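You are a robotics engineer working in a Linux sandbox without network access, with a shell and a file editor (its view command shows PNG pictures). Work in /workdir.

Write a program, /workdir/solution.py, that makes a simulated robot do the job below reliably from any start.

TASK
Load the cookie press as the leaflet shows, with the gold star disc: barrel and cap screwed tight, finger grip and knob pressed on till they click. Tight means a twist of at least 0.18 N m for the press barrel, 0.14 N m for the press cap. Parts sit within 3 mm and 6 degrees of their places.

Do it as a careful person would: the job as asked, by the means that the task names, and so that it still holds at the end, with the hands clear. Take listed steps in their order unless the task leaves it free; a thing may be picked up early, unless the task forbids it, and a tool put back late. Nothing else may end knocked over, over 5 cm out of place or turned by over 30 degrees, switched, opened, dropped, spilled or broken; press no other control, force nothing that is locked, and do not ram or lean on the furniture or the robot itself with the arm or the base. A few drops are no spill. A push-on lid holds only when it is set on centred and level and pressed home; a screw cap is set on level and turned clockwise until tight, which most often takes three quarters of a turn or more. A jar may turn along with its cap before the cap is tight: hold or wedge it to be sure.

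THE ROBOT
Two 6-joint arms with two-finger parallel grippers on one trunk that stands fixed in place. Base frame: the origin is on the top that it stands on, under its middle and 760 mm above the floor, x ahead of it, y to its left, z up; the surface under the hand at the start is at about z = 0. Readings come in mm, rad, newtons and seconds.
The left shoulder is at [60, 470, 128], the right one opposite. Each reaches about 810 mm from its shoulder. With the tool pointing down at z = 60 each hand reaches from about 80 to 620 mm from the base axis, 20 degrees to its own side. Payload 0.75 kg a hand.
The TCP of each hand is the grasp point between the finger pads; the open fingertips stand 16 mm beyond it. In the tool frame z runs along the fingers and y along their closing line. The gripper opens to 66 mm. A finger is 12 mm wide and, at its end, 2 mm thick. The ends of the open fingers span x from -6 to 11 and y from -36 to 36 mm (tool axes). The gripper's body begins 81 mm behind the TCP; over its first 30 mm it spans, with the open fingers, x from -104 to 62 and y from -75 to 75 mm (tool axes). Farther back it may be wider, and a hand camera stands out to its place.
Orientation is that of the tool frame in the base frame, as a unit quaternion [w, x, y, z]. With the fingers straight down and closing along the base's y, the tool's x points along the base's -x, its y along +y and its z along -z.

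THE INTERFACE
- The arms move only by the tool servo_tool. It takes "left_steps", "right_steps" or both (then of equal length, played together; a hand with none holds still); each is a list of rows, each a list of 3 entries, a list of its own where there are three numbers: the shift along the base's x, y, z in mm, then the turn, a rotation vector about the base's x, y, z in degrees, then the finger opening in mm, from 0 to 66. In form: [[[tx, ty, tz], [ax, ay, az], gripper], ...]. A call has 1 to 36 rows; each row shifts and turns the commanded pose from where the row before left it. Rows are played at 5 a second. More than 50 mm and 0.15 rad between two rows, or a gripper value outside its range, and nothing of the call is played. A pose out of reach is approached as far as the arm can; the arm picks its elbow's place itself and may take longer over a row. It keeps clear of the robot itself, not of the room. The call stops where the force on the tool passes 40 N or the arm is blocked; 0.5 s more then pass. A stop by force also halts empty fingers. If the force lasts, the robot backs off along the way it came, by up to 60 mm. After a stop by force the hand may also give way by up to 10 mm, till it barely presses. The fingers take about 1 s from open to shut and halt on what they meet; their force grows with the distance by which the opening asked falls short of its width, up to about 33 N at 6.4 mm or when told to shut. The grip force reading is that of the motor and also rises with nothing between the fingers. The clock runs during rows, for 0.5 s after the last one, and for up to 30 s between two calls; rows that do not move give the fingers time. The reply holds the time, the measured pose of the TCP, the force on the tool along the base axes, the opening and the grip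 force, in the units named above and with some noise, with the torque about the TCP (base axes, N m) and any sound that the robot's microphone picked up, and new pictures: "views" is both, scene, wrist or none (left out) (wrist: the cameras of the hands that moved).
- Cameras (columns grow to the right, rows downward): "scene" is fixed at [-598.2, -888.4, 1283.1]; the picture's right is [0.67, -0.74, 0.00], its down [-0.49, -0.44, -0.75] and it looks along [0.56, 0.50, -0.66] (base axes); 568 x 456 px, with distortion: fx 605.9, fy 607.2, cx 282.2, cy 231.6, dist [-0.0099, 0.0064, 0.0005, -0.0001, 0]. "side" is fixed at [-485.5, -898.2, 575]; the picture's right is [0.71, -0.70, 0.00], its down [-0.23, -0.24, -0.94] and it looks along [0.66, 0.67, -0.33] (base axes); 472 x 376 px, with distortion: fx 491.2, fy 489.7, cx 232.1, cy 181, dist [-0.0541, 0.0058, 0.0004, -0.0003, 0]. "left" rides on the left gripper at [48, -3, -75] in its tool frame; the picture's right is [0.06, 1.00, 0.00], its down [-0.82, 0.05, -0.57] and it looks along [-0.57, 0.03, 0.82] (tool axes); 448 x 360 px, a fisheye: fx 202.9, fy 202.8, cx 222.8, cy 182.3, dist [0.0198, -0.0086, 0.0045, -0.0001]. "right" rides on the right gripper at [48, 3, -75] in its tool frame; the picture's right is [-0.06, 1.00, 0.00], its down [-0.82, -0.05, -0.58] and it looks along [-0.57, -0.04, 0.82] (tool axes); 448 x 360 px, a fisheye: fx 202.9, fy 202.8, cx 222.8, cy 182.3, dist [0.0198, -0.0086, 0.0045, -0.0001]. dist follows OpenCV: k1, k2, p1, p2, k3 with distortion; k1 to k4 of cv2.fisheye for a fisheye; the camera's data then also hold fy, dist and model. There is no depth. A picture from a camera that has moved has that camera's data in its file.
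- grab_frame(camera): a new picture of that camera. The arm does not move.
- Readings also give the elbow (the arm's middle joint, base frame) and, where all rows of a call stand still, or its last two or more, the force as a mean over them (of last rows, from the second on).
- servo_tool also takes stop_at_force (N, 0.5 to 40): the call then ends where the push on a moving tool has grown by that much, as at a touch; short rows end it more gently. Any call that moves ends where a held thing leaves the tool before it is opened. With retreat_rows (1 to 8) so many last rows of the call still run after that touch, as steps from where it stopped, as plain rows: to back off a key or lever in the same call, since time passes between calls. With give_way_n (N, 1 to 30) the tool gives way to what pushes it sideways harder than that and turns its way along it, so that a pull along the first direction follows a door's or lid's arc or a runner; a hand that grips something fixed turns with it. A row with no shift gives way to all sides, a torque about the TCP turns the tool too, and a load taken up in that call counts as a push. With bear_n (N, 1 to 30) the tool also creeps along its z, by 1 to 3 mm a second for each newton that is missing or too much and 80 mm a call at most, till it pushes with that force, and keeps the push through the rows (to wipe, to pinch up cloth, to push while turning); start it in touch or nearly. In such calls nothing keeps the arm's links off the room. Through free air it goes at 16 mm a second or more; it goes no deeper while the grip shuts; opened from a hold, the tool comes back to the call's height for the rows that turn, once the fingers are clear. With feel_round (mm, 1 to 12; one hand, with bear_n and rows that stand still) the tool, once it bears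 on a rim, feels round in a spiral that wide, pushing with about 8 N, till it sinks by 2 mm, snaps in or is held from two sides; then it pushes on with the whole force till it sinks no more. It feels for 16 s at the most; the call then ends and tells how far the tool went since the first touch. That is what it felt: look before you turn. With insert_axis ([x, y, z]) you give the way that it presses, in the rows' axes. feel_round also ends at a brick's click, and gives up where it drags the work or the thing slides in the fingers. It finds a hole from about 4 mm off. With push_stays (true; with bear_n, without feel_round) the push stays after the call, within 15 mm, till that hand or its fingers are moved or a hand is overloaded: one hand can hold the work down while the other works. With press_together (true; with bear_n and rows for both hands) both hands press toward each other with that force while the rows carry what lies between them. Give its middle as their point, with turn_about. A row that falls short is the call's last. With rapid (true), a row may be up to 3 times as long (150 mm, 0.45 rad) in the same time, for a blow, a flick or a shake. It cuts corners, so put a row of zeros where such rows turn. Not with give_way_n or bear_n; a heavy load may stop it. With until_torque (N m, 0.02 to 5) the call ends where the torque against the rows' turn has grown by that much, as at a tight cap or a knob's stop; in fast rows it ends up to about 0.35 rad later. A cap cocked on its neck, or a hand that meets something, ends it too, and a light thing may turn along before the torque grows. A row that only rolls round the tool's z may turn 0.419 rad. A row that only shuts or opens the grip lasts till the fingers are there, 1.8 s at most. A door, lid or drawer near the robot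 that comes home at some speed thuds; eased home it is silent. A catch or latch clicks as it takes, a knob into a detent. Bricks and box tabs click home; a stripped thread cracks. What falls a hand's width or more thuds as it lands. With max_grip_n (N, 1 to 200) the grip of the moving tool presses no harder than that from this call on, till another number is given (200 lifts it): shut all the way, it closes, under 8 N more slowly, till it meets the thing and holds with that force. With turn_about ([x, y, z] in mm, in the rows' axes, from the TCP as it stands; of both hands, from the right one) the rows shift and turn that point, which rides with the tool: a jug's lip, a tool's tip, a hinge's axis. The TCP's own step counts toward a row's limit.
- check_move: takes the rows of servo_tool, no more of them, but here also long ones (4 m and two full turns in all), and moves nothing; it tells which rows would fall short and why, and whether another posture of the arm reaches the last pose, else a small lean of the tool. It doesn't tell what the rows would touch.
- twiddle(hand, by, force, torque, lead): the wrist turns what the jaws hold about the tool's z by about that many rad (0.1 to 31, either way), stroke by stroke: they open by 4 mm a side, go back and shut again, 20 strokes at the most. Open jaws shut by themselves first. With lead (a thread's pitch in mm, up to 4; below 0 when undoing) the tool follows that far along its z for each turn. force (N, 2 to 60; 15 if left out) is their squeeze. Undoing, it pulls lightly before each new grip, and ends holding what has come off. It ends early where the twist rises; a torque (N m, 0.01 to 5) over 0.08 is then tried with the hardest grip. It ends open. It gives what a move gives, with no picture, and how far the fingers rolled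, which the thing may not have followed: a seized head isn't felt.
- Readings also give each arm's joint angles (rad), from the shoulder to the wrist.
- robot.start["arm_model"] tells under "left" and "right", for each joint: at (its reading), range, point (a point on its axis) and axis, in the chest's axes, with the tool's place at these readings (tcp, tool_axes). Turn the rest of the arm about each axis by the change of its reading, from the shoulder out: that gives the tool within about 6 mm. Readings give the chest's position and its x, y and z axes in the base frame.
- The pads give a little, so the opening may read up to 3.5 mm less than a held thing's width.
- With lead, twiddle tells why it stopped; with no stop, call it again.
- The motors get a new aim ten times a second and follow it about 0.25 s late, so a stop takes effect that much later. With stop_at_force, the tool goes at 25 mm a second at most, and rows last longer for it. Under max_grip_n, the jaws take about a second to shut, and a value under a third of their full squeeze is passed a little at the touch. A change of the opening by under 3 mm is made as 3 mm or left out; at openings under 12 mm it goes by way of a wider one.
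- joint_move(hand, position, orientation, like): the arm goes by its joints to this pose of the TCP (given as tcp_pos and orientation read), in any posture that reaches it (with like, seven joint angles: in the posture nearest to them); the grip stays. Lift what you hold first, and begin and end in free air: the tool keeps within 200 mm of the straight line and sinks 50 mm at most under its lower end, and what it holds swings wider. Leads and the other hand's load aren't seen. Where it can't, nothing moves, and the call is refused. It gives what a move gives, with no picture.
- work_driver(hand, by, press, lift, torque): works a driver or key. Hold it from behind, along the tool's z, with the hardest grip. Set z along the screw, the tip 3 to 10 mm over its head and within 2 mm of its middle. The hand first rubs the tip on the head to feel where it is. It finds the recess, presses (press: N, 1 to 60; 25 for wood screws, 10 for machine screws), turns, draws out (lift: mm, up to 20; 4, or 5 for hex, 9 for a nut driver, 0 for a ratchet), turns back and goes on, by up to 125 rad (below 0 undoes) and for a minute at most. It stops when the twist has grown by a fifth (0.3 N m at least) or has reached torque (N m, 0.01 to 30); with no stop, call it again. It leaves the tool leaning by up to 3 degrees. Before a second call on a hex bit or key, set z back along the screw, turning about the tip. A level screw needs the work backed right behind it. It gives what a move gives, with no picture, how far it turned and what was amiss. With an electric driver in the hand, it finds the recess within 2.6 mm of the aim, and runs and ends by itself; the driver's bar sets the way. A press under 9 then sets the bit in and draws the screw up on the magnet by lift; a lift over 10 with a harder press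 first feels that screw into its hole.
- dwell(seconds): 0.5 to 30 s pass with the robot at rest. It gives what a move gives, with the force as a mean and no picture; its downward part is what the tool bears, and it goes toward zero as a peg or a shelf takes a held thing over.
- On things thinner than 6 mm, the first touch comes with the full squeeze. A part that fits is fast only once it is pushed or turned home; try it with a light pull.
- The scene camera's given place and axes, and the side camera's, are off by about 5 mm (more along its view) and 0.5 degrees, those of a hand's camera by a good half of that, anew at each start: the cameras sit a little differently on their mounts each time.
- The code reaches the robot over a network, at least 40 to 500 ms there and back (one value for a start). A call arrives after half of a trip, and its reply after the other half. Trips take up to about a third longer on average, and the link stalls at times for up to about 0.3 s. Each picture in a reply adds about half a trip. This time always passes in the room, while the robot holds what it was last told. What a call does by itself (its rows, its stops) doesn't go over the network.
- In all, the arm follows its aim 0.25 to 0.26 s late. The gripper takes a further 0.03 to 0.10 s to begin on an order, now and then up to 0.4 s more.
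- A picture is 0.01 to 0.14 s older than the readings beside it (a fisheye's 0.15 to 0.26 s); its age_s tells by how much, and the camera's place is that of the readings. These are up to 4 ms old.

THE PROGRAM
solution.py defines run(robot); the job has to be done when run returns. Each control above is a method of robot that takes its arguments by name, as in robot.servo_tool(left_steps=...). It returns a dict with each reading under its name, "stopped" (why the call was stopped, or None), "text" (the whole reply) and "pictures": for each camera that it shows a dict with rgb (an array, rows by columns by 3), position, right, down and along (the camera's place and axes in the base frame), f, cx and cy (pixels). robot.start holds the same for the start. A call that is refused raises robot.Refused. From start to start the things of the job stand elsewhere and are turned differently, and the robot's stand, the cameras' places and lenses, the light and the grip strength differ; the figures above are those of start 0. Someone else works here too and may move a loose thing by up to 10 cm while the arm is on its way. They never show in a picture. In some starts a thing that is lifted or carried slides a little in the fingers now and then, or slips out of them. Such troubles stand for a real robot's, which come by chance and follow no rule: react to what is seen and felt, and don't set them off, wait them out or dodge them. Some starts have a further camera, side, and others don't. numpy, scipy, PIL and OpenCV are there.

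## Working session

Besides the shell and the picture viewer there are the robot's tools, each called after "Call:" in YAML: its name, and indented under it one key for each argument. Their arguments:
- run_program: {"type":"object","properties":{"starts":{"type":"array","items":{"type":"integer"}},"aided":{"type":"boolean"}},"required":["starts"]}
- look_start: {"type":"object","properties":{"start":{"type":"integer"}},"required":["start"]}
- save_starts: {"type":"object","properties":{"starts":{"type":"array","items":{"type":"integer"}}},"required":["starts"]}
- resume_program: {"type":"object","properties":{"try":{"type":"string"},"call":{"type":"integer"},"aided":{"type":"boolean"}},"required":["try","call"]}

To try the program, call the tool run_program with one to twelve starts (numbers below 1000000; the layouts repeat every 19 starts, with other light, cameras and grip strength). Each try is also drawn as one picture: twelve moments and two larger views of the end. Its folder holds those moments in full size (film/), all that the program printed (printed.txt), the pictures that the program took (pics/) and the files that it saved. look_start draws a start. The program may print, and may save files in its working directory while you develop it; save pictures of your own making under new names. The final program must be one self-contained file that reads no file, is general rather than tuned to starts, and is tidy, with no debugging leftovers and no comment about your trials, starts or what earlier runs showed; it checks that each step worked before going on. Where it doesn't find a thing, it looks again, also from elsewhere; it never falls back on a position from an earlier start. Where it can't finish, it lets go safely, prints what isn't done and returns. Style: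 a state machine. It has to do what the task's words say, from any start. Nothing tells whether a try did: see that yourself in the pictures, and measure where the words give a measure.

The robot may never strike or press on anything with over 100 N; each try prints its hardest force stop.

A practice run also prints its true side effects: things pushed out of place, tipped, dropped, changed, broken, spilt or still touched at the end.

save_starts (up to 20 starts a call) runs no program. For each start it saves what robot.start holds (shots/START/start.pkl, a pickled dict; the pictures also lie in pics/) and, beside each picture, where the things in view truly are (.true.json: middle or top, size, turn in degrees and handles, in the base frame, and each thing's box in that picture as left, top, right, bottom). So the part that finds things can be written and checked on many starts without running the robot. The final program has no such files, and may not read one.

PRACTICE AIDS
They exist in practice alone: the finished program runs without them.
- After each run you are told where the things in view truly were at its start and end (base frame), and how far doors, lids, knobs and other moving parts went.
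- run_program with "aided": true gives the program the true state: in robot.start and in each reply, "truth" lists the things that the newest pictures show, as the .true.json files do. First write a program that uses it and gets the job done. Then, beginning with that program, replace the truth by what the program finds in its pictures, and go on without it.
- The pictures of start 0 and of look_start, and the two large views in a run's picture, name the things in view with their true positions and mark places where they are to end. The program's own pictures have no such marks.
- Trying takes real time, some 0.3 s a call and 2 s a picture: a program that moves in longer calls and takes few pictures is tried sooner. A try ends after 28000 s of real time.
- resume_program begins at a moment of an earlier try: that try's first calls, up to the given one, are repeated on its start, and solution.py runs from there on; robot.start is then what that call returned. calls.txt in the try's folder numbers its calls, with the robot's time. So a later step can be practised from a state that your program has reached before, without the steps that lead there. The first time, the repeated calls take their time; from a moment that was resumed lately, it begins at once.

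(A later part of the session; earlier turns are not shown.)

```bash
cd /workdir; cat src/h_job.py
```

```text
# ---------------------------------------------------------------- the job

class Job:
    """The state machine: each state's method does its work and returns the next state."""
    PATIENCE = 16                                    # setbacks in one step before the job is given up
    FIRST_VIEWS = [(210, 130, 320), (230, 60, 280), (180, 200, 320), (270, 130, 280)]
    # Hands' places over the board: along it to the left, across it toward the robot, height, and turn in degrees.
    VIEWS = {"left": [(60, 10, 300, 0), (-30, 0, 235, 0), (130, 0, 240, 0), (20, 30, 260, -30), (100, -30, 260, 20),
                      (-60, 20, 210, -20), (170, 20, 260, -20), (60, 10, 240, 0)],
             "right": [(-250, 0, 230, 60), (-200, 0, 230, 0), (-220, 30, 260, 30)]}
    RIGHT_REST = pose([270, -400, 240], tool_axes(0))

    def __init__(self, robot):
        self.link, belief = Link(robot), Belief()
        self.left, self.right = self.link.arms = [Arm(self.link, side, belief) for side in ("left", "right")]
        self.world = World(self.link.arms, belief)
        self.planner = Planner(self.world)
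        self.steps = leaflet(self.world)
        self.arm, self.grasp, self.source = self.left, None, None
        self.setbacks, self.tried, self.bracing, self.fastened = 0, [], False, False

    @property
    def step(self):
        return self.steps[0]

    def run(self, state=State.BEGIN):
        while state is not State.END:
            try:
                state = getattr(self, state.name.lower())()
            except (Trouble, ValueError) as trouble:
                print(f"Setback: {trouble}.")
                self.setbacks += self.PATIENCE // 2 if isinstance(trouble, Knock) else 1
                state = State.RECOVER if self.setbacks < 2 * self.PATIENCE else State.END
        for step in self.steps:
            print(f"Not done: the {step.part.name} isn't fitted.")

    # -- states

    def begin(self):
        """Bring the hands out of each other's way and find the board."""
        left = self.left
        self.rise(left, 370)
        self.right.glide(self.RIGHT_REST)
        left.glide(pose([200, 250, 370], tool_axes(0)))
        for place in self.FIRST_VIEWS:
            left.glide(pose(place, tool_axes(0)))
            anchor(self.world, left.picture())
            if left.anchored:
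                return State.SURVEY
        raise Trouble("the board isn't in sight")

    def survey(self):
        """Look the board over until all that is needed has been found, and confirmed from another place."""
        needed = [self.world.foot] + [step.part for step in self.steps]
        missing, pictures = needed, []
        for picture in chain(self.views(self.left), self.views(self.right)):
            pictures = pictures[-3:] + [picture]
            if len(pictures) >= 3:
                missing = [part for part in take_stock(self.world, pictures) if part in needed]
            if not missing:
                break
        if missing:
            raise Trouble(f"the {missing[0].name} isn't in sight")
        for part in needed[1:]:
            if part.lost_at is not None and part.carrier is None:
                self.inspect(part, pictures)
        if not self.right.anchored and not any(self.views(self.right)):
            raise Trouble("the right hand doesn't find the board")
        self.park(self.right)
        return State.PLAN

    def plan(self):
        """Choose how to take the next part: to fit it or, where it lies badly, to stand it elsewhere first."""
        if not self.steps or self.setbacks >= self.PATIENCE:
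            return State.FINISH
        step, planner = self.step, self.planner
        on_press = step.part in self.world.press
        if on_press and step.ending is State.DROP:
            return State.CHECK
        grasp = cheapest(planner.fitting_grasps(self.left, step))
        bother = grasp.cost + (40 if self.setbacks % 5 == 4 else -4 * self.setbacks)
        if bother > 22 and not on_press:
            self.setbacks += 1
            self.park(self.left)
            fetches = chain(*(planner.fetching_grasps(self.left, step, hold) for hold in step.balances))
            failed = [old for old, place in self.tried if apart(place, step.part.place) < 20]
            fetches = [fetch._replace(cost=fetch.cost + 15 * sum(alike(fetch, old) for old in failed))
                       for fetch in fetches if fetch.cost < np.inf]
            grasp = cheapest([grasp._replace(cost=bother - 15)] + fetches)
        if grasp.cost == np.inf:
            raise Trouble(f"the {step.part.name} is out of reach")
        self.arm, self.grasp = grasp.arm, grasp
        self.tried.append((grasp, step.part.place))
        return State.PICK

    def pick(self):
        arm, grasp, part = self.arm, self.grasp, self.step.part

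        def over(height):
            return pinching(part.at(grasp.hold.height) + UP * height, grasp.picking)

        top = part.top - part.at(grasp.hold.height)[2]
        if arm.opening != grasp.hold.opening:
            arm.grip(grasp.hold.opening)
        self.travel(arm, over(top + self.planner.HOVER))
        part.root.loosen(spread(3))
        self.expect([part])
        arm.glide(over(top + 13), 80)
        self.expect([part])
        self.sink(over, PINCH, 0.0, 7.0)
        self.look(arm)
        self.source = underside(part.shape, part.pose)
        self.take(grasp.hold)
        self.look(arm)
        if self.has_passed(self.step.gates[0]):
            self.grasp = grasp._replace(placing=grasp.picking)
            return State.FIT
        arm.glide(shifted(arm.pose, UP * 30), 80)
        self.watch_load()
        return State.CARRY if grasp.spot is None else State.STAND

    def stand(self):
        """Stand the held part on the board."""
        arm, grasp, part = self.arm, self.grasp, self.step.part

        def over(height):
            return pose(grasp.spot + UP * height - underside(part.shape, pose(axes=axes) @ part.relative), axes)

        axes = grasp.placing
        for yaws in (np.arange(-48, 49, 12) * DEG, [0]):
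            axes = self.planner.righted(grasp, axes, yaws)
            self.travel(arm, over(30))
        self.sink(over, part.relative[:3, 3], 8, 7.0, 3.0)
        self.sink(over, part.relative[:3, 3], -6, 1.5, 3.0)
        arm.grip(grasp.hold.opening)
        arm.held = None
        part.lose()
        return State.RECOVER

    def carry(self):
        """Lift the part clear of the others and bring it over the press."""
        first = self.step.gates[0]
        self.rise(self.arm, self.through(first, first.lead + 30)[2, 3])
        self.watch_load()
        if self.held_height() > self.step.hold.height + 12:
            raise Trouble(f"the {self.step.part.name} slid in the fingers")
        self.travel(self.arm, self.through(first, first.lead + 30))
        self.world.foot.loosen(spread(2))
        self.expect(self.world.press)
        return State.FIT

    def fit(self):
        if self.step.part is self.world.knob:
            self.brace()
        for gate in self.step.gates:
            if not self.has_passed(gate):
                self.thread(gate)
        return self.step.ending

    def drop(self):
        self.let_go()
        self.fastened = self.step.ending is State.DROP
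        return State.CHECK

    def screw(self):
        arm, gate = self.arm, self.step.gates[-1]
        self.sink(lambda height: self.through(gate, height), self.lead_point(gate), -20, 1.5)
        self.look(arm)
        for stroke in range(6):
            if stroke or tilt(arm.pose) < np.pi - 4 * DEG:
                self.take_again()
            self.fastened = self.turn_stroke()
            self.ease_off()
            if self.fastened:
                self.let_go()
                return State.CHECK
        raise Trouble(f"the {self.step.part.name} doesn't come tight")

    def press(self):
        """Push harder and harder until the part clicks. A bracing hand pulls up as hard."""
        arm, gate, rod_pinch = self.arm, self.step.gates[-1], self.planner.ROD_PINCH
        point = self.lead_point(gate)

        def over(height):
            if self.bracing:                         # the rod leads; steering would set one hand against the other
                return shifted(arm.pose, UP * (height - self.height_over(gate)))
            return self.through(gate, height)

        self.sink(over, point, -14, 1.5)
        pushing, pulling, force = arm.pose, self.right.pose, 5
        while force < 32 and "snap" not in self.link.heard and arm.miss(pushing, point)[2] < 11:
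            force += 3
            if self.bracing:
                self.right.lean_on([pulling] * 2, rod_pinch, -force)
            arm.lean_on([pushing] * 2, point, force)
        if self.bracing:
            for share in (0.5, 0):
                arm.lean_on([pushing] * 2, point, force * share)
                self.right.lean_on([pulling] * 2, rod_pinch, -force * share)
            self.free_rod()
            self.set_down(self.through(gate, self.step.seat - gate.height + 1), point)
        else:
            self.ease_off()
        self.fastened = "snap" in self.link.heard
        self.let_go()
        return State.CHECK

    def check(self):
        """Make sure from close by that the part is in its place."""
        step, arm, part = self.step, self.left, self.step.part
        self.travel(arm, pinching(np.r_[part.place[:2], self.world.press_top + 25], self.grasp.placing))
        self.world.foot.loosen(spread(2))
        if not any(self.look(arm).get(part, 0) >= World.AGREED for _ in range(2)):
            part.lose()
            raise Trouble(f"the {part.name} isn't on the {step.onto.name}")
        if not self.fastened:
            raise Trouble(f"the {part.name} isn't fast")
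        if part.relative[2, 3] - step.seat > (5 if step.ending is State.DROP else 3) or tilt(part.relative) > 6 * DEG:
            raise Trouble(f"the {part.name} isn't home")
        if step.ending is State.SCREW:
            self.seat(step.seat, spread(0.15, 0.2, 0.1))
        self.steps.pop(0)
        self.setbacks, self.tried, self.fastened, self.link.heard = 0, [], False, ""
        return State.PLAN

    def recover(self):
        """Put back what is held and get the hands clear, so that the job can go on from a fresh look."""
        arm, part = self.arm, self.arm.held
        if self.bracing:
            self.free_rod()
        if part is not None:
            arm.grip(0)
            if self.has_passed(self.step.gates[-1]) or (arm.width < 3 and self.is_over_press()):
                return State.DROP
            if arm.width >= 3:
                self.watch_load()
                below = self.world.press_top if self.is_over_press() else BOARD_TOP
                self.rise(arm, arm.pose[2, 3] + below + 30 - underside(part.shape, part.pose)[2])
                self.grasp = self.grasp._replace(placing=self.grasp.picking, spot=self.source)
                return State.STAND
            arm.held = None
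            part.lose()
        arm.grip(arm.opening or self.grasp.hold.opening)
        self.rise(arm, max(200, arm.pose[2, 3] + 20))
        arm.grip(66)
        if arm is self.right:
            self.park(arm)
            self.arm = self.left
        if self.setbacks >= self.PATIENCE or not self.steps:
            return State.FINISH
        return State.SURVEY if self.left.anchored else State.BEGIN

    def finish(self):
        if self.left.anchored:
            self.park(self.left)
        return State.END

    # -- looking

    def look(self, arm):
        return self.world.absorb(arm.picture())

    def expect(self, parts):
        """Look, and make sure that these parts, which belong together, are still where they were seen."""
        agreement = self.look(self.arm)
        if max(agreement.get(part, 0) for part in parts) < World.AGREED:
            if parts[0] not in self.world.press:
                parts[0].lose()
            raise Trouble(f"the {parts[0].name} isn't where it was")

    def inspect(self, part, pictures):
        """Search for a stray part once more with a picture from close by, which tells how it lies."""
        for arm in self.link.arms:
            goal = self.planner.viewpoint(arm, part) if arm.anchored else None
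            if goal is not None:
                self.travel(arm, goal)
                picture, place = arm.picture(), part.place
                part.lose()
                self.world.absorb(picture)
                Search(self.world, pictures[-3:] + [picture], place, 30 + part.shape.height).find([part])
                break
        if not part.known:
            raise Trouble(f"the {part.name} isn't where it seemed to be")

    def watch_load(self):
        """Make sure that the part is still in the fingers, and see how it sits there."""
        arm = self.arm
        if arm.width < 3:
            raise Trouble(f"the {arm.held.name} fell out of the fingers")
        arm.held.loosen(spread(0.15, 0.3, 0.25))
        self.look(arm)

    def views(self, arm):
        """Look at the board from one place after another, and hand out the pictures."""
        for view in self.VIEWS[arm.side]:
            goal = self.over_board(*view)
            for _ in range(4):
                angles = arm.posture(goal)
                if angles is None or self.planner.room(arm, angles) > 30:
                    break
                goal = shifted(goal, UP * 20)
            if angles is None:
                continue
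            self.travel(arm, goal)
            picture = arm.picture()
            if arm.anchored:
                self.world.absorb(picture)
            else:
                anchor(self.world, picture)
            if arm.anchored:
                yield picture
        self.park(arm)

    # -- moving

    def over_board(self, along, across, height, yaw):
        return self.world.board.pose @ pose([along, across, height], tool_axes((yaw - 90) * DEG))

    def park(self, arm):
        self.travel(arm, self.RIGHT_REST if arm is self.right else self.over_board(150, 10, 300, -20))

    def travel(self, arm, goal):
        for angles in self.planner.route(arm, goal, np.inf if arm.held is None else 70):
            if abs(difference(arm.true_chain(angles)[0], arm.pose) / np.repeat([6, 0.05], 3)).max() > 1:
                arm.swing(angles)
                if arm.held is not None:
                    self.watch_load()

    @staticmethod
    def rise(arm, level, speed=150):
        """Lift a hand straight up to a level, or as far toward it as it reaches."""
        for height in np.arange(level - arm.pose[2, 3], 5, -10):
            if arm.posture(shifted(arm.pose, UP * height)) is not None:
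                arm.glide(shifted(arm.pose, UP * height), speed)
                return

    def sink(self, over, point, end, stride, wander=1.0):
        """Feel the way down the line over(height), keeping to it. Returns whether something is in the way."""
        arm, level, stalled = self.arm, 3.0, 0.0
        for _ in range(150):
            miss = arm.miss(over(0), point)
            height = -miss[2]
            if height < end + 0.6:
                return False
            step = min(stride, height - end) * (1.0 if np.hypot(*miss[:2]) < wander else 0.2)
            arm.creep(over(height - step), point)
            sunk = height + arm.miss(over(0), point)[2]
            stalled = max(0.0, stalled + step - 2 * sunk)
            if arm.push > level + 3 or stalled > 12:
                return True
            if sunk > 0.7 * step:
                level = max(level, (level + arm.push) / 2)
                if height > 0:
                    arm.weigh()
        return True

    # -- taking and letting go

    def take(self, hold):
        arm, part = self.arm, self.step.part
        arm.grip(0, self.step.squeeze)
        if abs(arm.width - hold.width) > 4:
            raise Trouble(f"the fingers missed the {part.name}")
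        relative = inverse(arm.pose) @ part.pose
        relative[1, 3] -= apply(relative, UP * hold.height)[1]
        part.put(arm.pose @ relative, spread(0.5, 0.2, 0.5, 3), arm)
        arm.held = part

    def seat(self, height, sigma):
        """Take it that the part sits at this height on the axis of what it goes onto."""
        part, onto = self.step.part, self.step.onto
        axes = turn(UP * heading((inverse(onto.pose) @ part.pose)[:3, 0]))
        part.put(onto.pose @ pose(UP * height, axes), sigma, onto)

    def release(self, opening):
        step = self.step
        left_to_go = apply(inverse(step.onto.pose), step.part.place)[2] - step.seat
        self.arm.grip(opening)
        self.arm.held = None
        self.seat(step.seat + np.clip(left_to_go, 0, 0 if step.ending is State.DROP else 9), spread(0.8, 2.5, 1.5, 3))

    def let_go(self):
        arm, hold = self.arm, self.step.hold
        self.release(min(66, hold.width + 25))
        self.rise(arm, self.world.press_top + 37, 60)
        arm.grip(66)

    def set_down(self, goal, point):
        """Go to the goal, and make sure that the hand doesn't hold the press askew there."""
        self.arm.glide(goal, 40)
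        for _ in range(5):
            if np.hypot(*self.arm.miss(goal, point)[:2]) > 3:
                self.arm.creep(goal, point)
                self.arm.weigh()

    def ease_off(self):
        """Stop pressing and lift a hair, so that the fingers drag nothing along when they open."""
        arm, goal = self.arm, shifted(self.arm.pose, UP * 2.5)
        arm.lean_on([arm.pose] * 2, PINCH, 1)
        for _ in range(6):
            if arm.miss(goal, PINCH)[2] > 1:
                arm.creep(shifted(arm.pose, UP * 1.5), PINCH)
        arm.weigh()

    # -- fitting

    def held_height(self):
        return apply(inverse(self.step.part.relative), PINCH)[2]

    def lead_point(self, gate):
        return apply(self.step.part.relative, UP * gate.lead)

    def height_over(self, gate):
        return self.step.part.at(gate.lead)[2] - gate.thing.at(gate.height)[2]

    def is_over_press(self):
        return apart(self.step.part.place, self.world.foot.place) < 8

    def has_passed(self, gate):
        return self.is_over_press() and self.height_over(gate) < -1.5

    def through(self, gate, above):
        """The tool's pose that has the held part upright and so high over the gate."""
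        axes = righting(pose(axes=self.grasp.placing) @ self.step.part.relative) @ self.grasp.placing
        return pinching(gate.thing.at(gate.height) + UP * above, axes, self.lead_point(gate))

    def thread(self, gate):
        """Lower the held part through a gate; where it lands on the rim, lift it and aim a little aside."""
        arm = self.arm

        def over(height):
            return shifted(self.through(gate, height), aside)

        for attempt in range(12):
            spiral = np.sqrt(attempt) * turn(UP * 2.4 * attempt)[0]
            aside = turn(UP * heading(arm.pose[:3, 0])) @ (spiral * [0.55, 0.3, 0])    # the camera errs most in depth
            if self.height_over(gate) > 22:
                arm.glide(over(16), 60)
            self.watch_load()
            point = self.lead_point(gate)
            end = -gate.depth if gate.depth < np.inf else 2.2 - ((FINGERTIP - point) @ over(0)[2, :3]).min()
            self.sink(over, point, max(end, 0.0) + 4, 3.0, 1.5)
            self.look(arm)
            point = self.lead_point(gate)
            if not self.sink(over, point, max(end, -4.0), 1.3, 0.6):
                self.sink(over, point, end, 4.0, 1.5)
                return
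            arm.glide(over(max(end, 0.0) + 12), 40)
            self.world.foot.loosen(spread(1.5))
            arm.held.loosen(spread(0, lean=1))
        raise Trouble(f"the {arm.held.name} doesn't go onto the {gate.thing.name}")

    def turn_stroke(self):
        """Turn the held part clockwise as far as the wrist goes. Returns whether it came tight.

        The foot stands loose, so the hand presses it on the board, the harder the more it has to twist.
        """
        arm, start, needed = self.arm, self.arm.pose, self.step.torque
        point = apply(arm.held.relative, UP * self.held_height())
        centre, turned, force, felt = apply(start, point), 0.0, 10.0, [0.0] * 8
        tight = False
        while arm.angles[5] > -2.6 and not tight:
            rows = int(np.clip((arm.angles[5] + 2.7) / 0.12, 1, 5 if force == 10 else 1))
            angles = turned + 0.12 * np.arange(1, rows + 1)
            level = shifted(start, UP * (apply(arm.pose, point) - centre)[2])
            arm.lean_on([turned_about(centre, -UP * angle) @ level for angle in angles], point, force)
            turned, felt = angles[-1], felt[1:] + [arm.twist]
            tight = sorted(felt)[-2] > needed + 0.13 or (min(felt) > needed and np.mean(felt) > needed + 0.07)
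            if max(felt[-2:]) < 0.13:
                force = 10.0
            elif not 26 < arm.push < 34:
                force = min(force + np.clip((27 - arm.push) / 2, -2, 4), 30)
        return tight

    def take_again(self):
        """Open the fingers, wind the wrist back round the part and take hold again, straight from above."""
        step, arm, part = self.step, self.arm, self.step.part
        self.release(66)
        self.world.foot.loosen(spread(2))
        self.look(arm)
        place, yaw = part.at(step.hold.height), heading(-arm.pose[:3, 0])
        arm.glide(pinching(place, tool_axes(yaw)), 60)
        turns = [tool_axes(yaw + angle) for angle in np.linspace(0, 2.7 - arm.angles[5], 45)[1:]]
        path = [arm.angles]
        for axes in turns:
            path.append(arm.reach(pinching(place, axes), path[-1]))
        arm.follow(path[1:])
        self.look(arm)
        place = part.at(step.firm_hold.height)
        self.sink(lambda height: pinching(place + UP * height, turns[-1]), PINCH, 0.0, 7.0, 2.0)
        arm.creep(pinching(place, turns[-1]), PINCH)
        self.take(step.firm_hold)

    def brace(self):
        """Hold the rod with the other hand, so that the push on the knob doesn't crush the dough."""
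        left, right, planner, plunger = self.left, self.right, self.planner, self.world.plunger
        pressing = left.reach(self.through(self.step.gates[0], -12), left.angles)
        axes = planner.bracing_axes(right, left.spheres(pressing, left.width))
        right.grip(40)
        self.bracing = True
        self.travel(right, planner.before_rod(axes, planner.ROD_APPROACH))
        for distance in (30, 0):
            self.look(right)
            right.glide(planner.before_rod(axes, distance), 60)
        self.look(right)
        for _ in range(3):
            right.creep(planner.before_rod(axes, 0), planner.ROD_PINCH)
        right.grip(0, 200)
        if abs(right.width - planner.ROD_HOLD.width) > 4:
            raise Trouble("the right hand missed the rod")
        plunger.put(plunger.pose, spread(1, 1, 0.5), right)
        right.glide(shifted(right.pose, UP * 6), 30)
        self.look(left)

    def free_rod(self):
        right, world = self.right, self.world
        right.grip(40)
        world.plunger.put(world.barrel.pose @ pose(UP * DOUGH.height), spread(0.8, 1, 1), world.barrel)
        if apart(right.pose[:3, 3], world.plunger.place) < 60:
            right.glide(shifted(right.pose, -unit(right.pose[:3, 2] * [1, 1, 0]) * Planner.ROD_APPROACH), 80)
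        self.bracing = False
        self.park(right)
        right.grip(66)


def run(robot):
    Job(robot).run()
```

```bash
cd /workdir; cat src/g_plan.py
```

```text
# ---------------------------------------------------------------- the leaflet

State = Enum("State", "BEGIN SURVEY PLAN PICK STAND CARRY FIT DROP SCREW PRESS CHECK RECOVER FINISH END")

# Where a part is pinched: the height on it, its width there, and how wide the fingers come up to it.
Hold = namedtuple("Hold", "height width opening", defaults=(66,))

# An opening on the way home: the height lead on the held part has to pass a height on another thing by some depth.
Gate = namedtuple("Gate", "thing height lead depth")

# One picture of the leaflet: the part ends at the height seat on what takes it. It is carried by hold with the fingers
# at one of the leans (degrees, the best first), stood up by one of the balances, and screwed by firm_hold up to torque.
Step = namedtuple("Step", "part onto seat ending hold balances leans gates squeeze torque firm_hold",
                  defaults=(200, None, None))


def leaflet(world):
    foot, barrel, plunger, cap = world.foot, world.barrel, world.plunger, world.cap

    def top_of(thing, depth, lead=0):
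        return Gate(thing, thing.shape.height, lead, depth)

    return [
        Step(world.star, foot, 12, State.DROP, Hold(2, 49), [Hold(2, 49)], (0, 10, 20),
             [top_of(foot, np.inf)], squeeze=20),
        Step(barrel, foot, 14, State.SCREW, Hold(58, 50), [Hold(76, 50), Hold(45, 50)], (0,),
             [top_of(foot, 2.5)], torque=0.18, firm_hold=Hold(34, 50)),
        Step(world.dough, barrel, 0, State.DROP, Hold(60, 38), [Hold(50, 38)], (0, 10),
             [top_of(barrel, np.inf)], squeeze=6),
        Step(plunger, barrel, 78, State.DROP, Hold(70, 9), [Hold(72, 9, 36), Hold(48, 9, 36)], (0, 10, 20, 30, 40),
             [top_of(barrel, 34)]),
        Step(cap, barrel, 103, State.SCREW, Hold(23, 21), [Hold(9, 57)], (0, 10, 20, 30),
             [top_of(plunger, 30, lead=15), top_of(barrel, 2.5)], torque=0.14, firm_hold=Hold(23, 21)),
        Step(world.grip, cap, 16, State.PRESS, Hold(7, 32), [Hold(6, 32, 56)], (0, 10, 20),
             [top_of(plunger, 15), top_of(cap, 3)]),
        Step(world.knob, plunger, 96, State.PRESS, Hold(23, 35), [Hold(22, 35, 60)], (20, 30, 10, 40),
             [top_of(plunger, 3)]),
    ]


# ---------------------------------------------------------------- planning

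Stop = namedtuple("Stop", "angles place room")
Choice = namedtuple("Choice", "cost axes")

# How an arm takes a part, with the tool's axes for picking it and for placing it, on a spot or else on the press.
Grasp = namedtuple("Grasp", "cost arm hold picking placing spot", defaults=(None,))


def pinching(place, axes, point=PINCH):
    """The pose of a tool that has this point of it at the place."""
    return pose(place, axes) @ pose(-point)


def cheapest(choices):
    return min(choices, key=lambda choice: choice.cost, default=Choice(np.inf, None))


def alike(grasp, other):
    return grasp.arm is other.arm and np.linalg.norm(turn_of(grasp.picking.T @ other.picking)) < 25 * DEG


def underside(shape, where):
    """The point under a part's middle, level with its lowest corner."""
    corners = apply(where, shape.corners)
    return np.r_[apply(where, UP * shape.height / 2)[:2], corners[:, 2].min()]


def skin(shape, where):
    """Small spheres that stand for a part."""
    points = rings(*((radius, height) for radius, *ends in shape.hull for height in np.linspace(*ends, 3)))
    points = apply(where, np.vstack([points, points[:12] / 2]))
    return np.c_[points, np.full(len(points), 2.0)]


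def gap_between(spheres, others):
    return (np.linalg.norm(spheres[:, None, :3] - others[:, :3], axis=2) - spheres[:, 3:] - others[:, 3]).min()


def shortfall(value, wanted, scale):
    return (max(wanted - value, 0) / scale) ** 2


class Planner:
    """Chooses grasps, poses and ways that keep a hand clear of the parts and over the board."""
    ROOM = 20.0
    HOVER = 35.0                                     # of the fingers over a part that they are about to take
    SHOULDER_LIFT = np.array([0, -1, 0, 0, 0, 0])    # raises the hand even at the end of its reach
    YAWS = np.arange(0, 360, 12) * DEG
    ROD_PINCH = np.array([2.0, 0.0, 3.0])
    ROD_HOLD = Hold(72, 9)
    ROD_APPROACH = 80.0

    def __init__(self, world):
        self.world = world

    # -- room

    def clearance(self, spheres, ignored=()):
        """The least gap between the spheres and the parts that stand about."""
        gaps = [100.0]
        for part in self.world.known_parts:
            if part not in ignored:
                local = apply(inverse(part.pose), spheres[:, :3])
                radius, bottom, top = part.shape.hull.T[:, :, None]
                across = np.maximum(np.hypot(local[:, 0], local[:, 1]) - radius, 0)
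                along = np.maximum(np.maximum(bottom - local[:, 2], local[:, 2] - top), 0)
                gaps.append((np.hypot(across, along) - spheres[:, 3]).min())
        return min(gaps)

    def elbow_room(self, arm, spheres):
        """The least gap between an arm's spheres and the rest of the robot."""
        others = [other.spheres(other.angles, other.width) for other in self.world.arms if other is not arm]
        return gap_between(spheres, np.vstack(others + [TRUNK, np.r_[arm.shoulder, SHOULDER_RADIUS]])) - 15

    def room(self, arm, angles):
        """The clearance of the arm and its load in a posture."""
        spheres = arm.spheres(angles, arm.width)
        if arm.held is not None:
            spheres = np.vstack([spheres, skin(arm.held.shape, arm.true_chain(angles)[0] @ arm.held.relative)])
        return min(self.clearance(spheres, [arm.held]), self.elbow_room(arm, spheres),
                   (spheres[:, 2] - spheres[:, 3]).min() - BOARD_TOP)

    def overhang(self, goal):
        """How far the hand stands out over the board's edge, where other things may stand."""
        spheres = hand_spheres(66)
        local = apply(inverse(self.world.board.pose) @ goal, spheres[:, :3])
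        return ((abs(local[:, :2]) - BOARD_HALF).max(1) + spheres[:, 3]).max()

    # -- poses and grasps

    def cost(self, arm, goal, rise, ignored, opening=66, roll=0.0):
        """How awkward it is to come straight down on the goal from so much higher."""
        low = arm.posture(goal)
        high = None if low is None else arm.posture(shifted(goal, UP * rise))
        if high is None:
            return np.inf
        gap = np.inf
        for angles in (low, (low + high) / 2, high, high + 0.04 * self.SHOULDER_LIFT):
            spheres = arm.spheres(angles, opening)
            body = spheres[FINGER_SPHERES:]
            gap = min(gap, self.clearance(spheres, ignored), self.elbow_room(arm, spheres),
                      (body[:, 2] - body[:, 3]).min() - BOARD_TOP)
            if gap < 2:
                return np.inf
        return (shortfall(gap, 22, 4) + shortfall(15, self.overhang(goal), 15) + shortfall(low[2], 0.9, 0.2) +
                shortfall(high[2], 0.9, 0.2) + 0.3 * (high[5] - roll) ** 2 + 2 * high[3] ** 2)

    def best_axes(self, arm, place, top, offers, ignored, **manner):
        """The best of the offered axes for a tool that comes down to a place from the height top."""
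        return cheapest(Choice(self.cost(arm, pinching(place, axes), top - place[2], ignored, **manner), axes)
                        for axes in offers)

    def best_pick(self, arm, part, where, hold, lean, swing):
        """The best axes for pinching a part so that the fingers have this lean after a swing toward upright."""
        if 5 * DEG < tilt(where) < 175 * DEG:
            ways = [(heading(where[:3, 2] * side), side) for side in (-1, 1)]
        else:
            along_wings = heading(where[:3, 0]) + np.array([-15, 0, 15, 165, 180, 195]) * DEG
            ways = product(along_wings if part.shape is GRIP else self.YAWS, (-1, 1) if swing > 1 else (0,))
        return self.best_axes(arm, apply(where, UP * hold.height),
                              apply(where, part.shape.corners)[:, 2].max() + self.HOVER,
                              [tool_axes(yaw, lean - swing * side) for yaw, side in ways],
                              self.world.press if part in self.world.press else [part], opening=hold.opening)

    def viewpoint(self, arm, part):
        """A pose of the hand close over a part, clear of it whichever way up it is, or None."""
        offers = [tool_axes(yaw, lean * DEG) for yaw in self.YAWS[::2] for lean in (0, 25, 50)]
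        for rise in (45, 95):
            place = np.r_[underside(part.shape, part.pose)[:2], BOARD_TOP + part.shape.height + rise]
            choice = self.best_axes(arm, place, place[2] + 10, offers, [])
            if choice.cost < np.inf:
                return pinching(place, choice.axes)
        return None

    def fitting_grasps(self, arm, step):
        """Ways to take the part and fit it without letting go."""
        part, first, last = step.part, step.gates[0], step.gates[-1]
        low = last.thing.at(last.height - last.lead + max(step.hold.height - last.depth, 0))
        top = first.thing.at(first.height + step.hold.height + 30)[2]
        for lean in step.leans if tilt(part.pose) < 35 * DEG else ():
            pick = self.best_pick(arm, part, part.pose, step.hold, lean * DEG, tilt(part.pose))
            if pick.cost < np.inf:
                fit = self.best_axes(arm, low, top, [tool_axes(yaw, lean * DEG) for yaw in self.YAWS], self.world.press,
                                     roll=2.7 * (step.ending is State.SCREW and lean == 0))
                cost = pick.cost + fit.cost + ((lean - step.leans[0]) / 15) ** 2
                yield Grasp(cost, arm, step.hold, pick.axes, fit.axes)

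    def fetching_grasps(self, fitter, step, hold):
        """Ways to stand a part where the fitting arm can take it, or to lay it more handily first."""
        part, spots = step.part, self.free_spots(step.part)
        onward = [cheapest(self.best_pick(fitter, part, pose(spot), step.hold, lean * DEG, 0)
                           for lean in step.leans[:3:2]).cost + apart(spot, part.place) / 50 +
                  shortfall(self.clearance(skin(part.shape, pose(spot)), [part]), 35, 6) for spot in spots]
        swing = min(tilt(part.pose), 100 * DEG)
        if part.shape is CAP and tilt(part.pose) > 175 * DEG:
            swing, spots = 125 * DEG, spots + UP * 32    # it tips over late, when the hand needs more room below
        places = spots + UP * (hold.height if tilt(part.pose) < 120 * DEG else part.shape.radius)
        stands = []
        for arm, lean in product(self.world.arms, np.arange(-50, 91, 10) * DEG):
            offers = [tool_axes(yaw, lean) for yaw in self.YAWS[::2] if abs(abs(lean) - swing) < 65 * DEG]
            choices = [self.best_axes(arm, place, place[2] + 70, offers, [part], opening=hold.opening)
                       for place in places]
            costs = np.add([choice.cost for choice in choices], onward)
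            if costs.min() < np.inf:
                stands.append((arm, lean, spots[costs.argmin()], choices[costs.argmin()]._replace(cost=costs.min())))

        def standing_grasps(where):
            for arm, lean, spot, stand in stands:
                pick = self.best_pick(arm, part, where, hold, lean, swing)
                yield Grasp(pick.cost + stand.cost, arm, hold, pick.axes, stand.axes, spot)

        yield from standing_grasps(part.pose)
        for grasp, where in self.laying_grasps(part, hold, spots) if 35 * DEG < tilt(part.pose) < 175 * DEG else ():
            yield grasp._replace(cost=grasp.cost + 10 + cheapest(standing_grasps(where)).cost)

    def laying_grasps(self, part, hold, spots):
        """Ways to lay a lying part down elsewhere, each with the pose that it then has."""
        under = underside(part.shape, part.pose)
        for arm in self.world.arms:
            pick = cheapest(self.best_pick(arm, part, part.pose, hold, lean * DEG, 0) for lean in range(-30, 46, 15))
            for spot, yaw in product(spots, self.YAWS[::3]) if pick.cost < np.inf else ():
                move = pose(spot, turn(UP * yaw)) @ pose(-under)
                place = apply(move, part.at(hold.height))
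                lay = self.best_axes(arm, place, place[2] + 70, [move[:3, :3] @ pick.axes], [part],
                                     opening=hold.opening)
                if lay.cost < np.inf and self.clearance(skin(part.shape, move @ part.pose), [part]) > 10:
                    yield Grasp(pick.cost + lay.cost, arm, hold, pick.axes, lay.axes, spot), move @ part.pose

    def righted(self, grasp, axes, yaws):
        """Axes like these, turned by one of the yaws, that have a nearly upright load truly upright."""
        part, place = grasp.arm.held, grasp.spot + UP * grasp.hold.height
        load = pose(axes=axes) @ part.relative
        offers = [turn(UP * yaw) @ righting(load) @ axes for yaw in yaws if tilt(load) < 25 * DEG]
        choice = self.best_axes(grasp.arm, place, place[2] + 35, offers, [part], opening=grasp.hold.opening)
        return choice.axes if choice.cost < np.inf else axes

    def free_spots(self, part):
        """A few spots on the board with the most room round them, rather near its middle."""
        grid = np.array([(along, across, BOARD_TOP) for along in range(-180, 181, 20) for across in range(-70, 71, 20)])
        spots = apply(self.world.board.pose, grid)
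        needs = np.array([(0, 0, 0, 0), (0, 0, 130, 40)])
        merit = np.array([min(self.clearance(needs + np.r_[spot, 0], [part]), 70) for spot in spots])
        merit -= 0.1 * np.linalg.norm(grid[:, :2], axis=1)
        for stand in self.world.disc_stands:
            merit -= np.maximum(70 - np.linalg.norm(spots - stand, axis=1), 0)
        chosen = []
        for _ in range(5):
            chosen.append(spots[merit.argmax()])
            merit[np.linalg.norm(spots - chosen[-1], axis=1) < 50] = -np.inf
        return np.array(chosen)

    def before_rod(self, axes, distance):
        """The pose of a tool that has this far to go on the level to take the plunger's rod."""
        back = -unit(axes[:, 2] * [1, 1, 0]) * distance
        return pinching(self.world.plunger.at(self.ROD_HOLD.height) + back, axes, self.ROD_PINCH)

    def bracing_axes(self, arm, other_hand):
        """The tool's axes for reaching the plunger's rod from the side, under the spheres of the other hand."""
        def cost(axes):
            goal = self.before_rod(axes, 0)
            angles = arm.posture(goal)
            if angles is None or arm.posture(self.before_rod(axes, self.ROD_APPROACH)) is None:
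                return np.inf
            return (shortfall(gap_between(arm.spheres(angles, 40), other_hand), 27, 4) +
                    shortfall(angles[4], 0.8, 0.15) + shortfall(15, self.overhang(goal), 15))

        return min((tool_axes(yaw * DEG, lean * DEG) for yaw in range(30, 160, 8) for lean in (52, 60, 68)), key=cost)

    # -- ways

    def hazard(self, arm, start, end):
        """The detour that it is worth to avoid the straight way between two stops, for passing close to things."""
        count = int(np.linalg.norm(end.place - start.place) / 12 + abs(end.angles - start.angles).max() / 0.15) + 3
        total = 0.0
        for angles in arm.line(start.angles, end.angles, np.linspace(0, 1, count)[1:-1]):
            room = self.room(arm, angles)
            if room < min(start.room, end.room, 12) - 3:
                return np.inf
            total += shortfall(room, self.ROOM, 0.6)
        return total

    def stops(self, arm, goal):
        """The start, the goal, and free places above and around both."""
        start, ends = arm.pose, [arm.angles, arm.posture(goal)]
        if ends[1] is None:
            raise Trouble(f"the {arm.side} hand can't reach its goal")
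        poses = [shifted(end, UP * rise) for end in (start, goal) for rise in range(25, 260, 25)]
        poses += [shifted(end, by) for end, other in ((start, goal), (goal, start))
                  for by in rings((85, 0), (85, other[2, 3] - end[2, 3]), (60, 60))]
        farthest = max(self.overhang(start), self.overhang(goal), 15) + 1
        postures = ends + [arm.posture(p) for p in poses if self.overhang(p) < farthest]
        postures += [end + lift * self.SHOULDER_LIFT for end in ends for lift in (0.1, 0.2, 0.3, 0.4)]
        stops = [Stop(angles, arm.true_chain(angles)[0][:3, 3], self.room(arm, angles))
                 for angles in postures if angles is not None]
        return stops[:2] + [stop for stop in stops[2:] if stop.room > self.ROOM]

    def route(self, arm, goal, longest_leg):
        """Postures along the best free way to the goal. A leg's hazard is worked out once it looks promising."""
        stops = self.stops(arm, goal)
        places = np.array([stop.place for stop in stops])
        lengths = np.linalg.norm(places[:, None] - places, axis=2)
        queue, reached = [(lengths[0, 1], True, [0])], set()
        while queue and queue[0][0] < np.inf:
            cost, weighed, way = heappop(queue)
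            last = way[-1]
            if last in reached:
                continue
            if not weighed:
                heappush(queue, (cost + self.hazard(arm, stops[way[-2]], stops[last]), True, way))
            elif last == 1:
                legs = [(stops[a].angles, stops[b].angles, np.linspace(0, 1, int(lengths[a, b] / longest_leg) + 2)[1:])
                        for a, b in zip(way, way[1:])]
                return [angles for leg in legs for angles in arm.line(*leg)]
            else:
                reached.add(last)
                for stop, detour in enumerate(lengths[last] + lengths[1] - lengths[last, 1] + 30):
                    heappush(queue, (cost + detour, False, way + [stop]))
        raise Trouble(f"the {arm.side} hand finds no free way")
```

```bash
cd /workdir; cat dev/dbg.sh; ls runs/031_start118 | head -30; grep -n -E "Setback|==|INJ|inject|drop" runs/031_start118/printed.txt | head -70
```

```text
#!/bin/bash
# dbg.sh run from to [all]
awk -v a=$2 -v b=$3 '{n=$1+0; if ($1=="==") n=$(NF-2)+0; if (n>0) m=n} m>=a && m<=b' /workdir/runs/$1*/dbg.txt | (if [ -z "$4" ]; then grep -v creep; else cat; fi) | sed 's/  */ /g; s/\.0 / /g; s/ a-1.00//; s/ l / /' | cut -c1-200
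calls.txt
ck
dbg.txt
film
film.png
log.pkl
looks.pkl
ov
pics
printed.txt
solution.py
1:77 INJECT barrel [278 223 49]
2:80 Setback: the barrel fell out of the fingers.
3:295 INJECT dough [248 307 97]
4:298 Setback: the dough fell out of the fingers.
5:571 INJECT finger grip [262 107 247]
6:574 Setback: the finger grip fell out of the fingers.
7:690 INJECT knob [243 -99 188]
8:692 Setback: the knob fell out of the fingers.
```

```bash
cd /workdir; dev/dbg.sh 031_start118 285 380 | head -90; cat dev/by.py | head -50
```

```text
290 look dough [248.2 306.6 11.9] t0 a0.84 (true [250 304 12] y-89 t0) 
291 grip 0 6 force 3.4 F [0.9 -0.8 1.5] Tz 0.01 w 36.6 
292 look dough [248.4 306.7 11.8] t0.4 a0.77 (true [250 304 12] y-89 t0) barrel [198.9 109.9 26.1] t0 (true [199 108 26] y42 t0) rel [2.3 0.8 70.1 0.1 -0.7]
293 glide [249 305 110] [0.7 -0.7 1.4] yaw -60 lean 0 F [0.5 -1.1 -4.6] Tz 0.02 w 36.6 
294 look dough [247.7 307.2 40.3] t0.6 a0.81 (true [249 305 40] y-89 t0) barrel [198.9 109.9 26.1] t0 (true [199 108 26] y42 t0) rel [2.1 0.8 70 0.3 -0.7]
== CARRY dough t 462 call 294 cpu 90
295 glide [249 305 167] [-0.2 0.1 0.8] yaw -60 lean 0 F [0.7 -0.5 -3.6] Tz 0.01 w 36.6 
295 SAYS INJECT dough [248 307 97]
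296 grip 66 force 0.1 F [-0.1 -1 -3.1] Tz 0.00 w 65.5 
297 glide [251 304 199] [-1.7 1.4 -1.1] yaw -60 lean 0 F [0 0.4 -2.2] Tz -0.01 w 65.5 
298 grip 0 force 0.1 F [0.8 -0.2 -3.0] Tz -0.01 w 0 
298 SAYS Setback: the dough fell out of the fingers.
== RECOVER dough t 472 call 298 cpu 90
299 grip 0 force 0 F [0.5 -0.4 -2.7] Tz 0.02 w 0 
300 grip 66 force 0 F [1 -0.4 -2.0] Tz -0.01 w 65.8 
301 glide [250 305 221] [0.5 -0.6 -0.5] yaw -60 lean 1 F [0.3 -1.2 -2.9] Tz 0.01 w 65.8 
302 grip 66 force 0.1 F [1.3 -1.7 -3.6] Tz -0.05 w 65.8 
== SURVEY dough t 478 call 302 cpu 90
304 look 
306 look 
308 look 
310 look dough [247.3 307.6 12.0] t0 a0.84 (true [249 305 12] y-86 t0) 
312 look 
== PLAN dough t 502 call 312 cpu 105
== PICK dough t 502 call 312 cpu 106
314 look dough [247.7 307.2 12.0] t0 a0.87 (true [249 305 12] y-86 t0) 
315 glide [250 304 115] [-0.6 0.6 -0.1] yaw -60 lean 0 F [2.1 -0.7 1.8] Tz 0.02 w 65.8 
316 look dough [247.6 307.2 12.0] t0 a0.82 (true [249 305 12] y-86 t0) 
322 look dough [247.6 307.2 12.0] t0 a0.78 (true [249 305 12] y-86 t0) 
323 grip 0 6 force 3.6 F [1 -0.8 3.5] Tz -0.02 w 36.6 
324 look dough [247.4 307.1 11.9] t0.3 a0.87 (true [249 305 12] y-86 t0) barrel [198.7 109.7 26.1] t0 (true [199 108 26] y42 t0) rel [2.3 0.2 71.5 0.6 -0.3]
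325 glide [247 306 111] [1.3 -1.8 2.4] yaw -60 lean 0 F [0.5 -1.9 -4.3] Tz 0.01 w 36.6 
326 look dough [246.1 308.8 39.3] t0.4 a0.75 (true [248 306 40] y-87 t0) barrel [198.7 109.7 26.1] t0 (true [199 108 26] y42 t0) rel [2.3 0.1 71.5 0.7 -0.3]
== CARRY dough t 523 call 326 cpu 107
327 glide [250 304 243] [-2.5 1.9 -0.9] yaw -60 lean 0 F [-0.2 -0.6 -4.3] Tz 0.03 w 36.6 
328 look dough [248.8 306.7 172.0] t0.6 a0.82 (true [250 304 172] y-86 t0) barrel [198.7 109.7 26.1] t0 (true [199 108 26] y42 t0) rel [2.3 0 71.6 0.7 -0.3]
330 look dough [231.9 241.5 170.8] t0.1 a0.85 (true [233 239 171] y-90 t1) barrel [198.7 109.7 26.1] t0 (true [199 108 26] y42 t0) rel [2.2 0.2 71.6 0.7 -0.4]
332 look dough [215.6 175 170.7] t0.5 a0.90 (true [216 173 171] y-94 t0) barrel [198.7 109.7 26.1] t0 a0.96 (true [199 108 26] y42 t0) rel [2.2 0.2 71.6 0.8 -0.4]
334 look dough [199.7 109.8 170.6] t0.1 a0.91 (true [200 107 171] y-99 t0) barrel [198.7 109.7 26.1] t0 a0.87 (true [199 108 26] y42 t0) rel [2.3 0.1 71.6 0.7 -0.3]
335 look dough [199.6 109.7 170.7] t0.1 a0.88 (true [200 107 171] y-99 t0) barrel [198.9 110.3 26.1] t0 a0.86 (true [199 108 26] y42 t0) rel [2.3 0 71.5 0.6 -0.2]
== FIT dough t 533 call 335 cpu 109
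336 glide [200 106 228] [0.3 1.2 0.4] yaw -72 lean 1 F [2.5 -6.8 1.0] Tz 0.01 w 36.6 
337 look dough [198.3 109.4 156.7] t0.4 a0.86 (true [199 107 156] y-98 t1) barrel [198.8 110.1 26.1] t0 a0.84 (true [199 108 26] y42 t0) rel [2.4 0 71.5 0.5 -0.2]
343 look dough [199.7 110.4 145.4] t0.2 a0.93 (true [200 108 145] y-98 t0) barrel [198.7 109.9 26.1] t0.1 a0.83 (true [199 108 26] y42 t0) rel [2.4 0 71.5 0.5 -0.2]
== DROP dough t 567 call 368 cpu 110
369 grip 63 force 0 F [2.6 -5.9 0.0] Tz 0.00 w 62.6 
370 glide [200 110 177] [0.2 -1.5 1.0] yaw -72 lean 1 F [0.5 -0.4 -3.0] Tz 0.07 w 62.6 
371 grip 66 force 0 F [0.3 -1.7 -2.5] Tz -0.01 w 65.6 
== CHECK dough t 571 call 371 cpu 110
372 look dough [198.3 109.9 25.8] t0.8 a0.92 (true [199 109 26] y-100 t0) barrel [198.4 109.7 26.1] t0 a0.93 (true [199 108 26] y42 t0) 
== PLAN plunger t 571 call 372 cpu 111
== PICK plunger t 571 call 372 cpu 113
374 look plunger [283.4 -17.7 12.0] t0 a0.97 (true [284 -20 12] y-89 t0) 
375 glide [284 -19 144] [-0.4 0.5 0.9] yaw -60 lean 10 F [1 -1.4 2.8] Tz -0.04 w 65.6 
376 look plunger [283.4 -17.7 12.0] t0 a0.98 (true [284 -20 12] y-89 t0) 
from lib import *
def bygap(w,sp):
    l=apply(inverse(w.board.pose),sp[:,:3]); left,far,z,r=l[:,0],-l[:,1],l[:,2],sp[:,3]
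    rb=np.interp(z,[0,190,260,318],[43,43,17,17])
    bottle=np.hypot(np.maximum(np.hypot(left-365,far-122)-rb,0),np.maximum(z-318,0))-r
    vase=np.linalg.norm(np.c_[left-345,far-288,z-122],axis=1)-123-r
    plate=np.minimum(np.hypot(np.maximum(np.hypot(left+405,far-85)-100,0),np.maximum(z-22,0)),np.hypot(np.maximum(np.hypot(left+400,far-85)-75,0),np.maximum(z-46,0)))-r
    g=[bottle.min(),vase.min(),plate.min()]; return min(g),'bvp'[int(np.argmin(g))]
```

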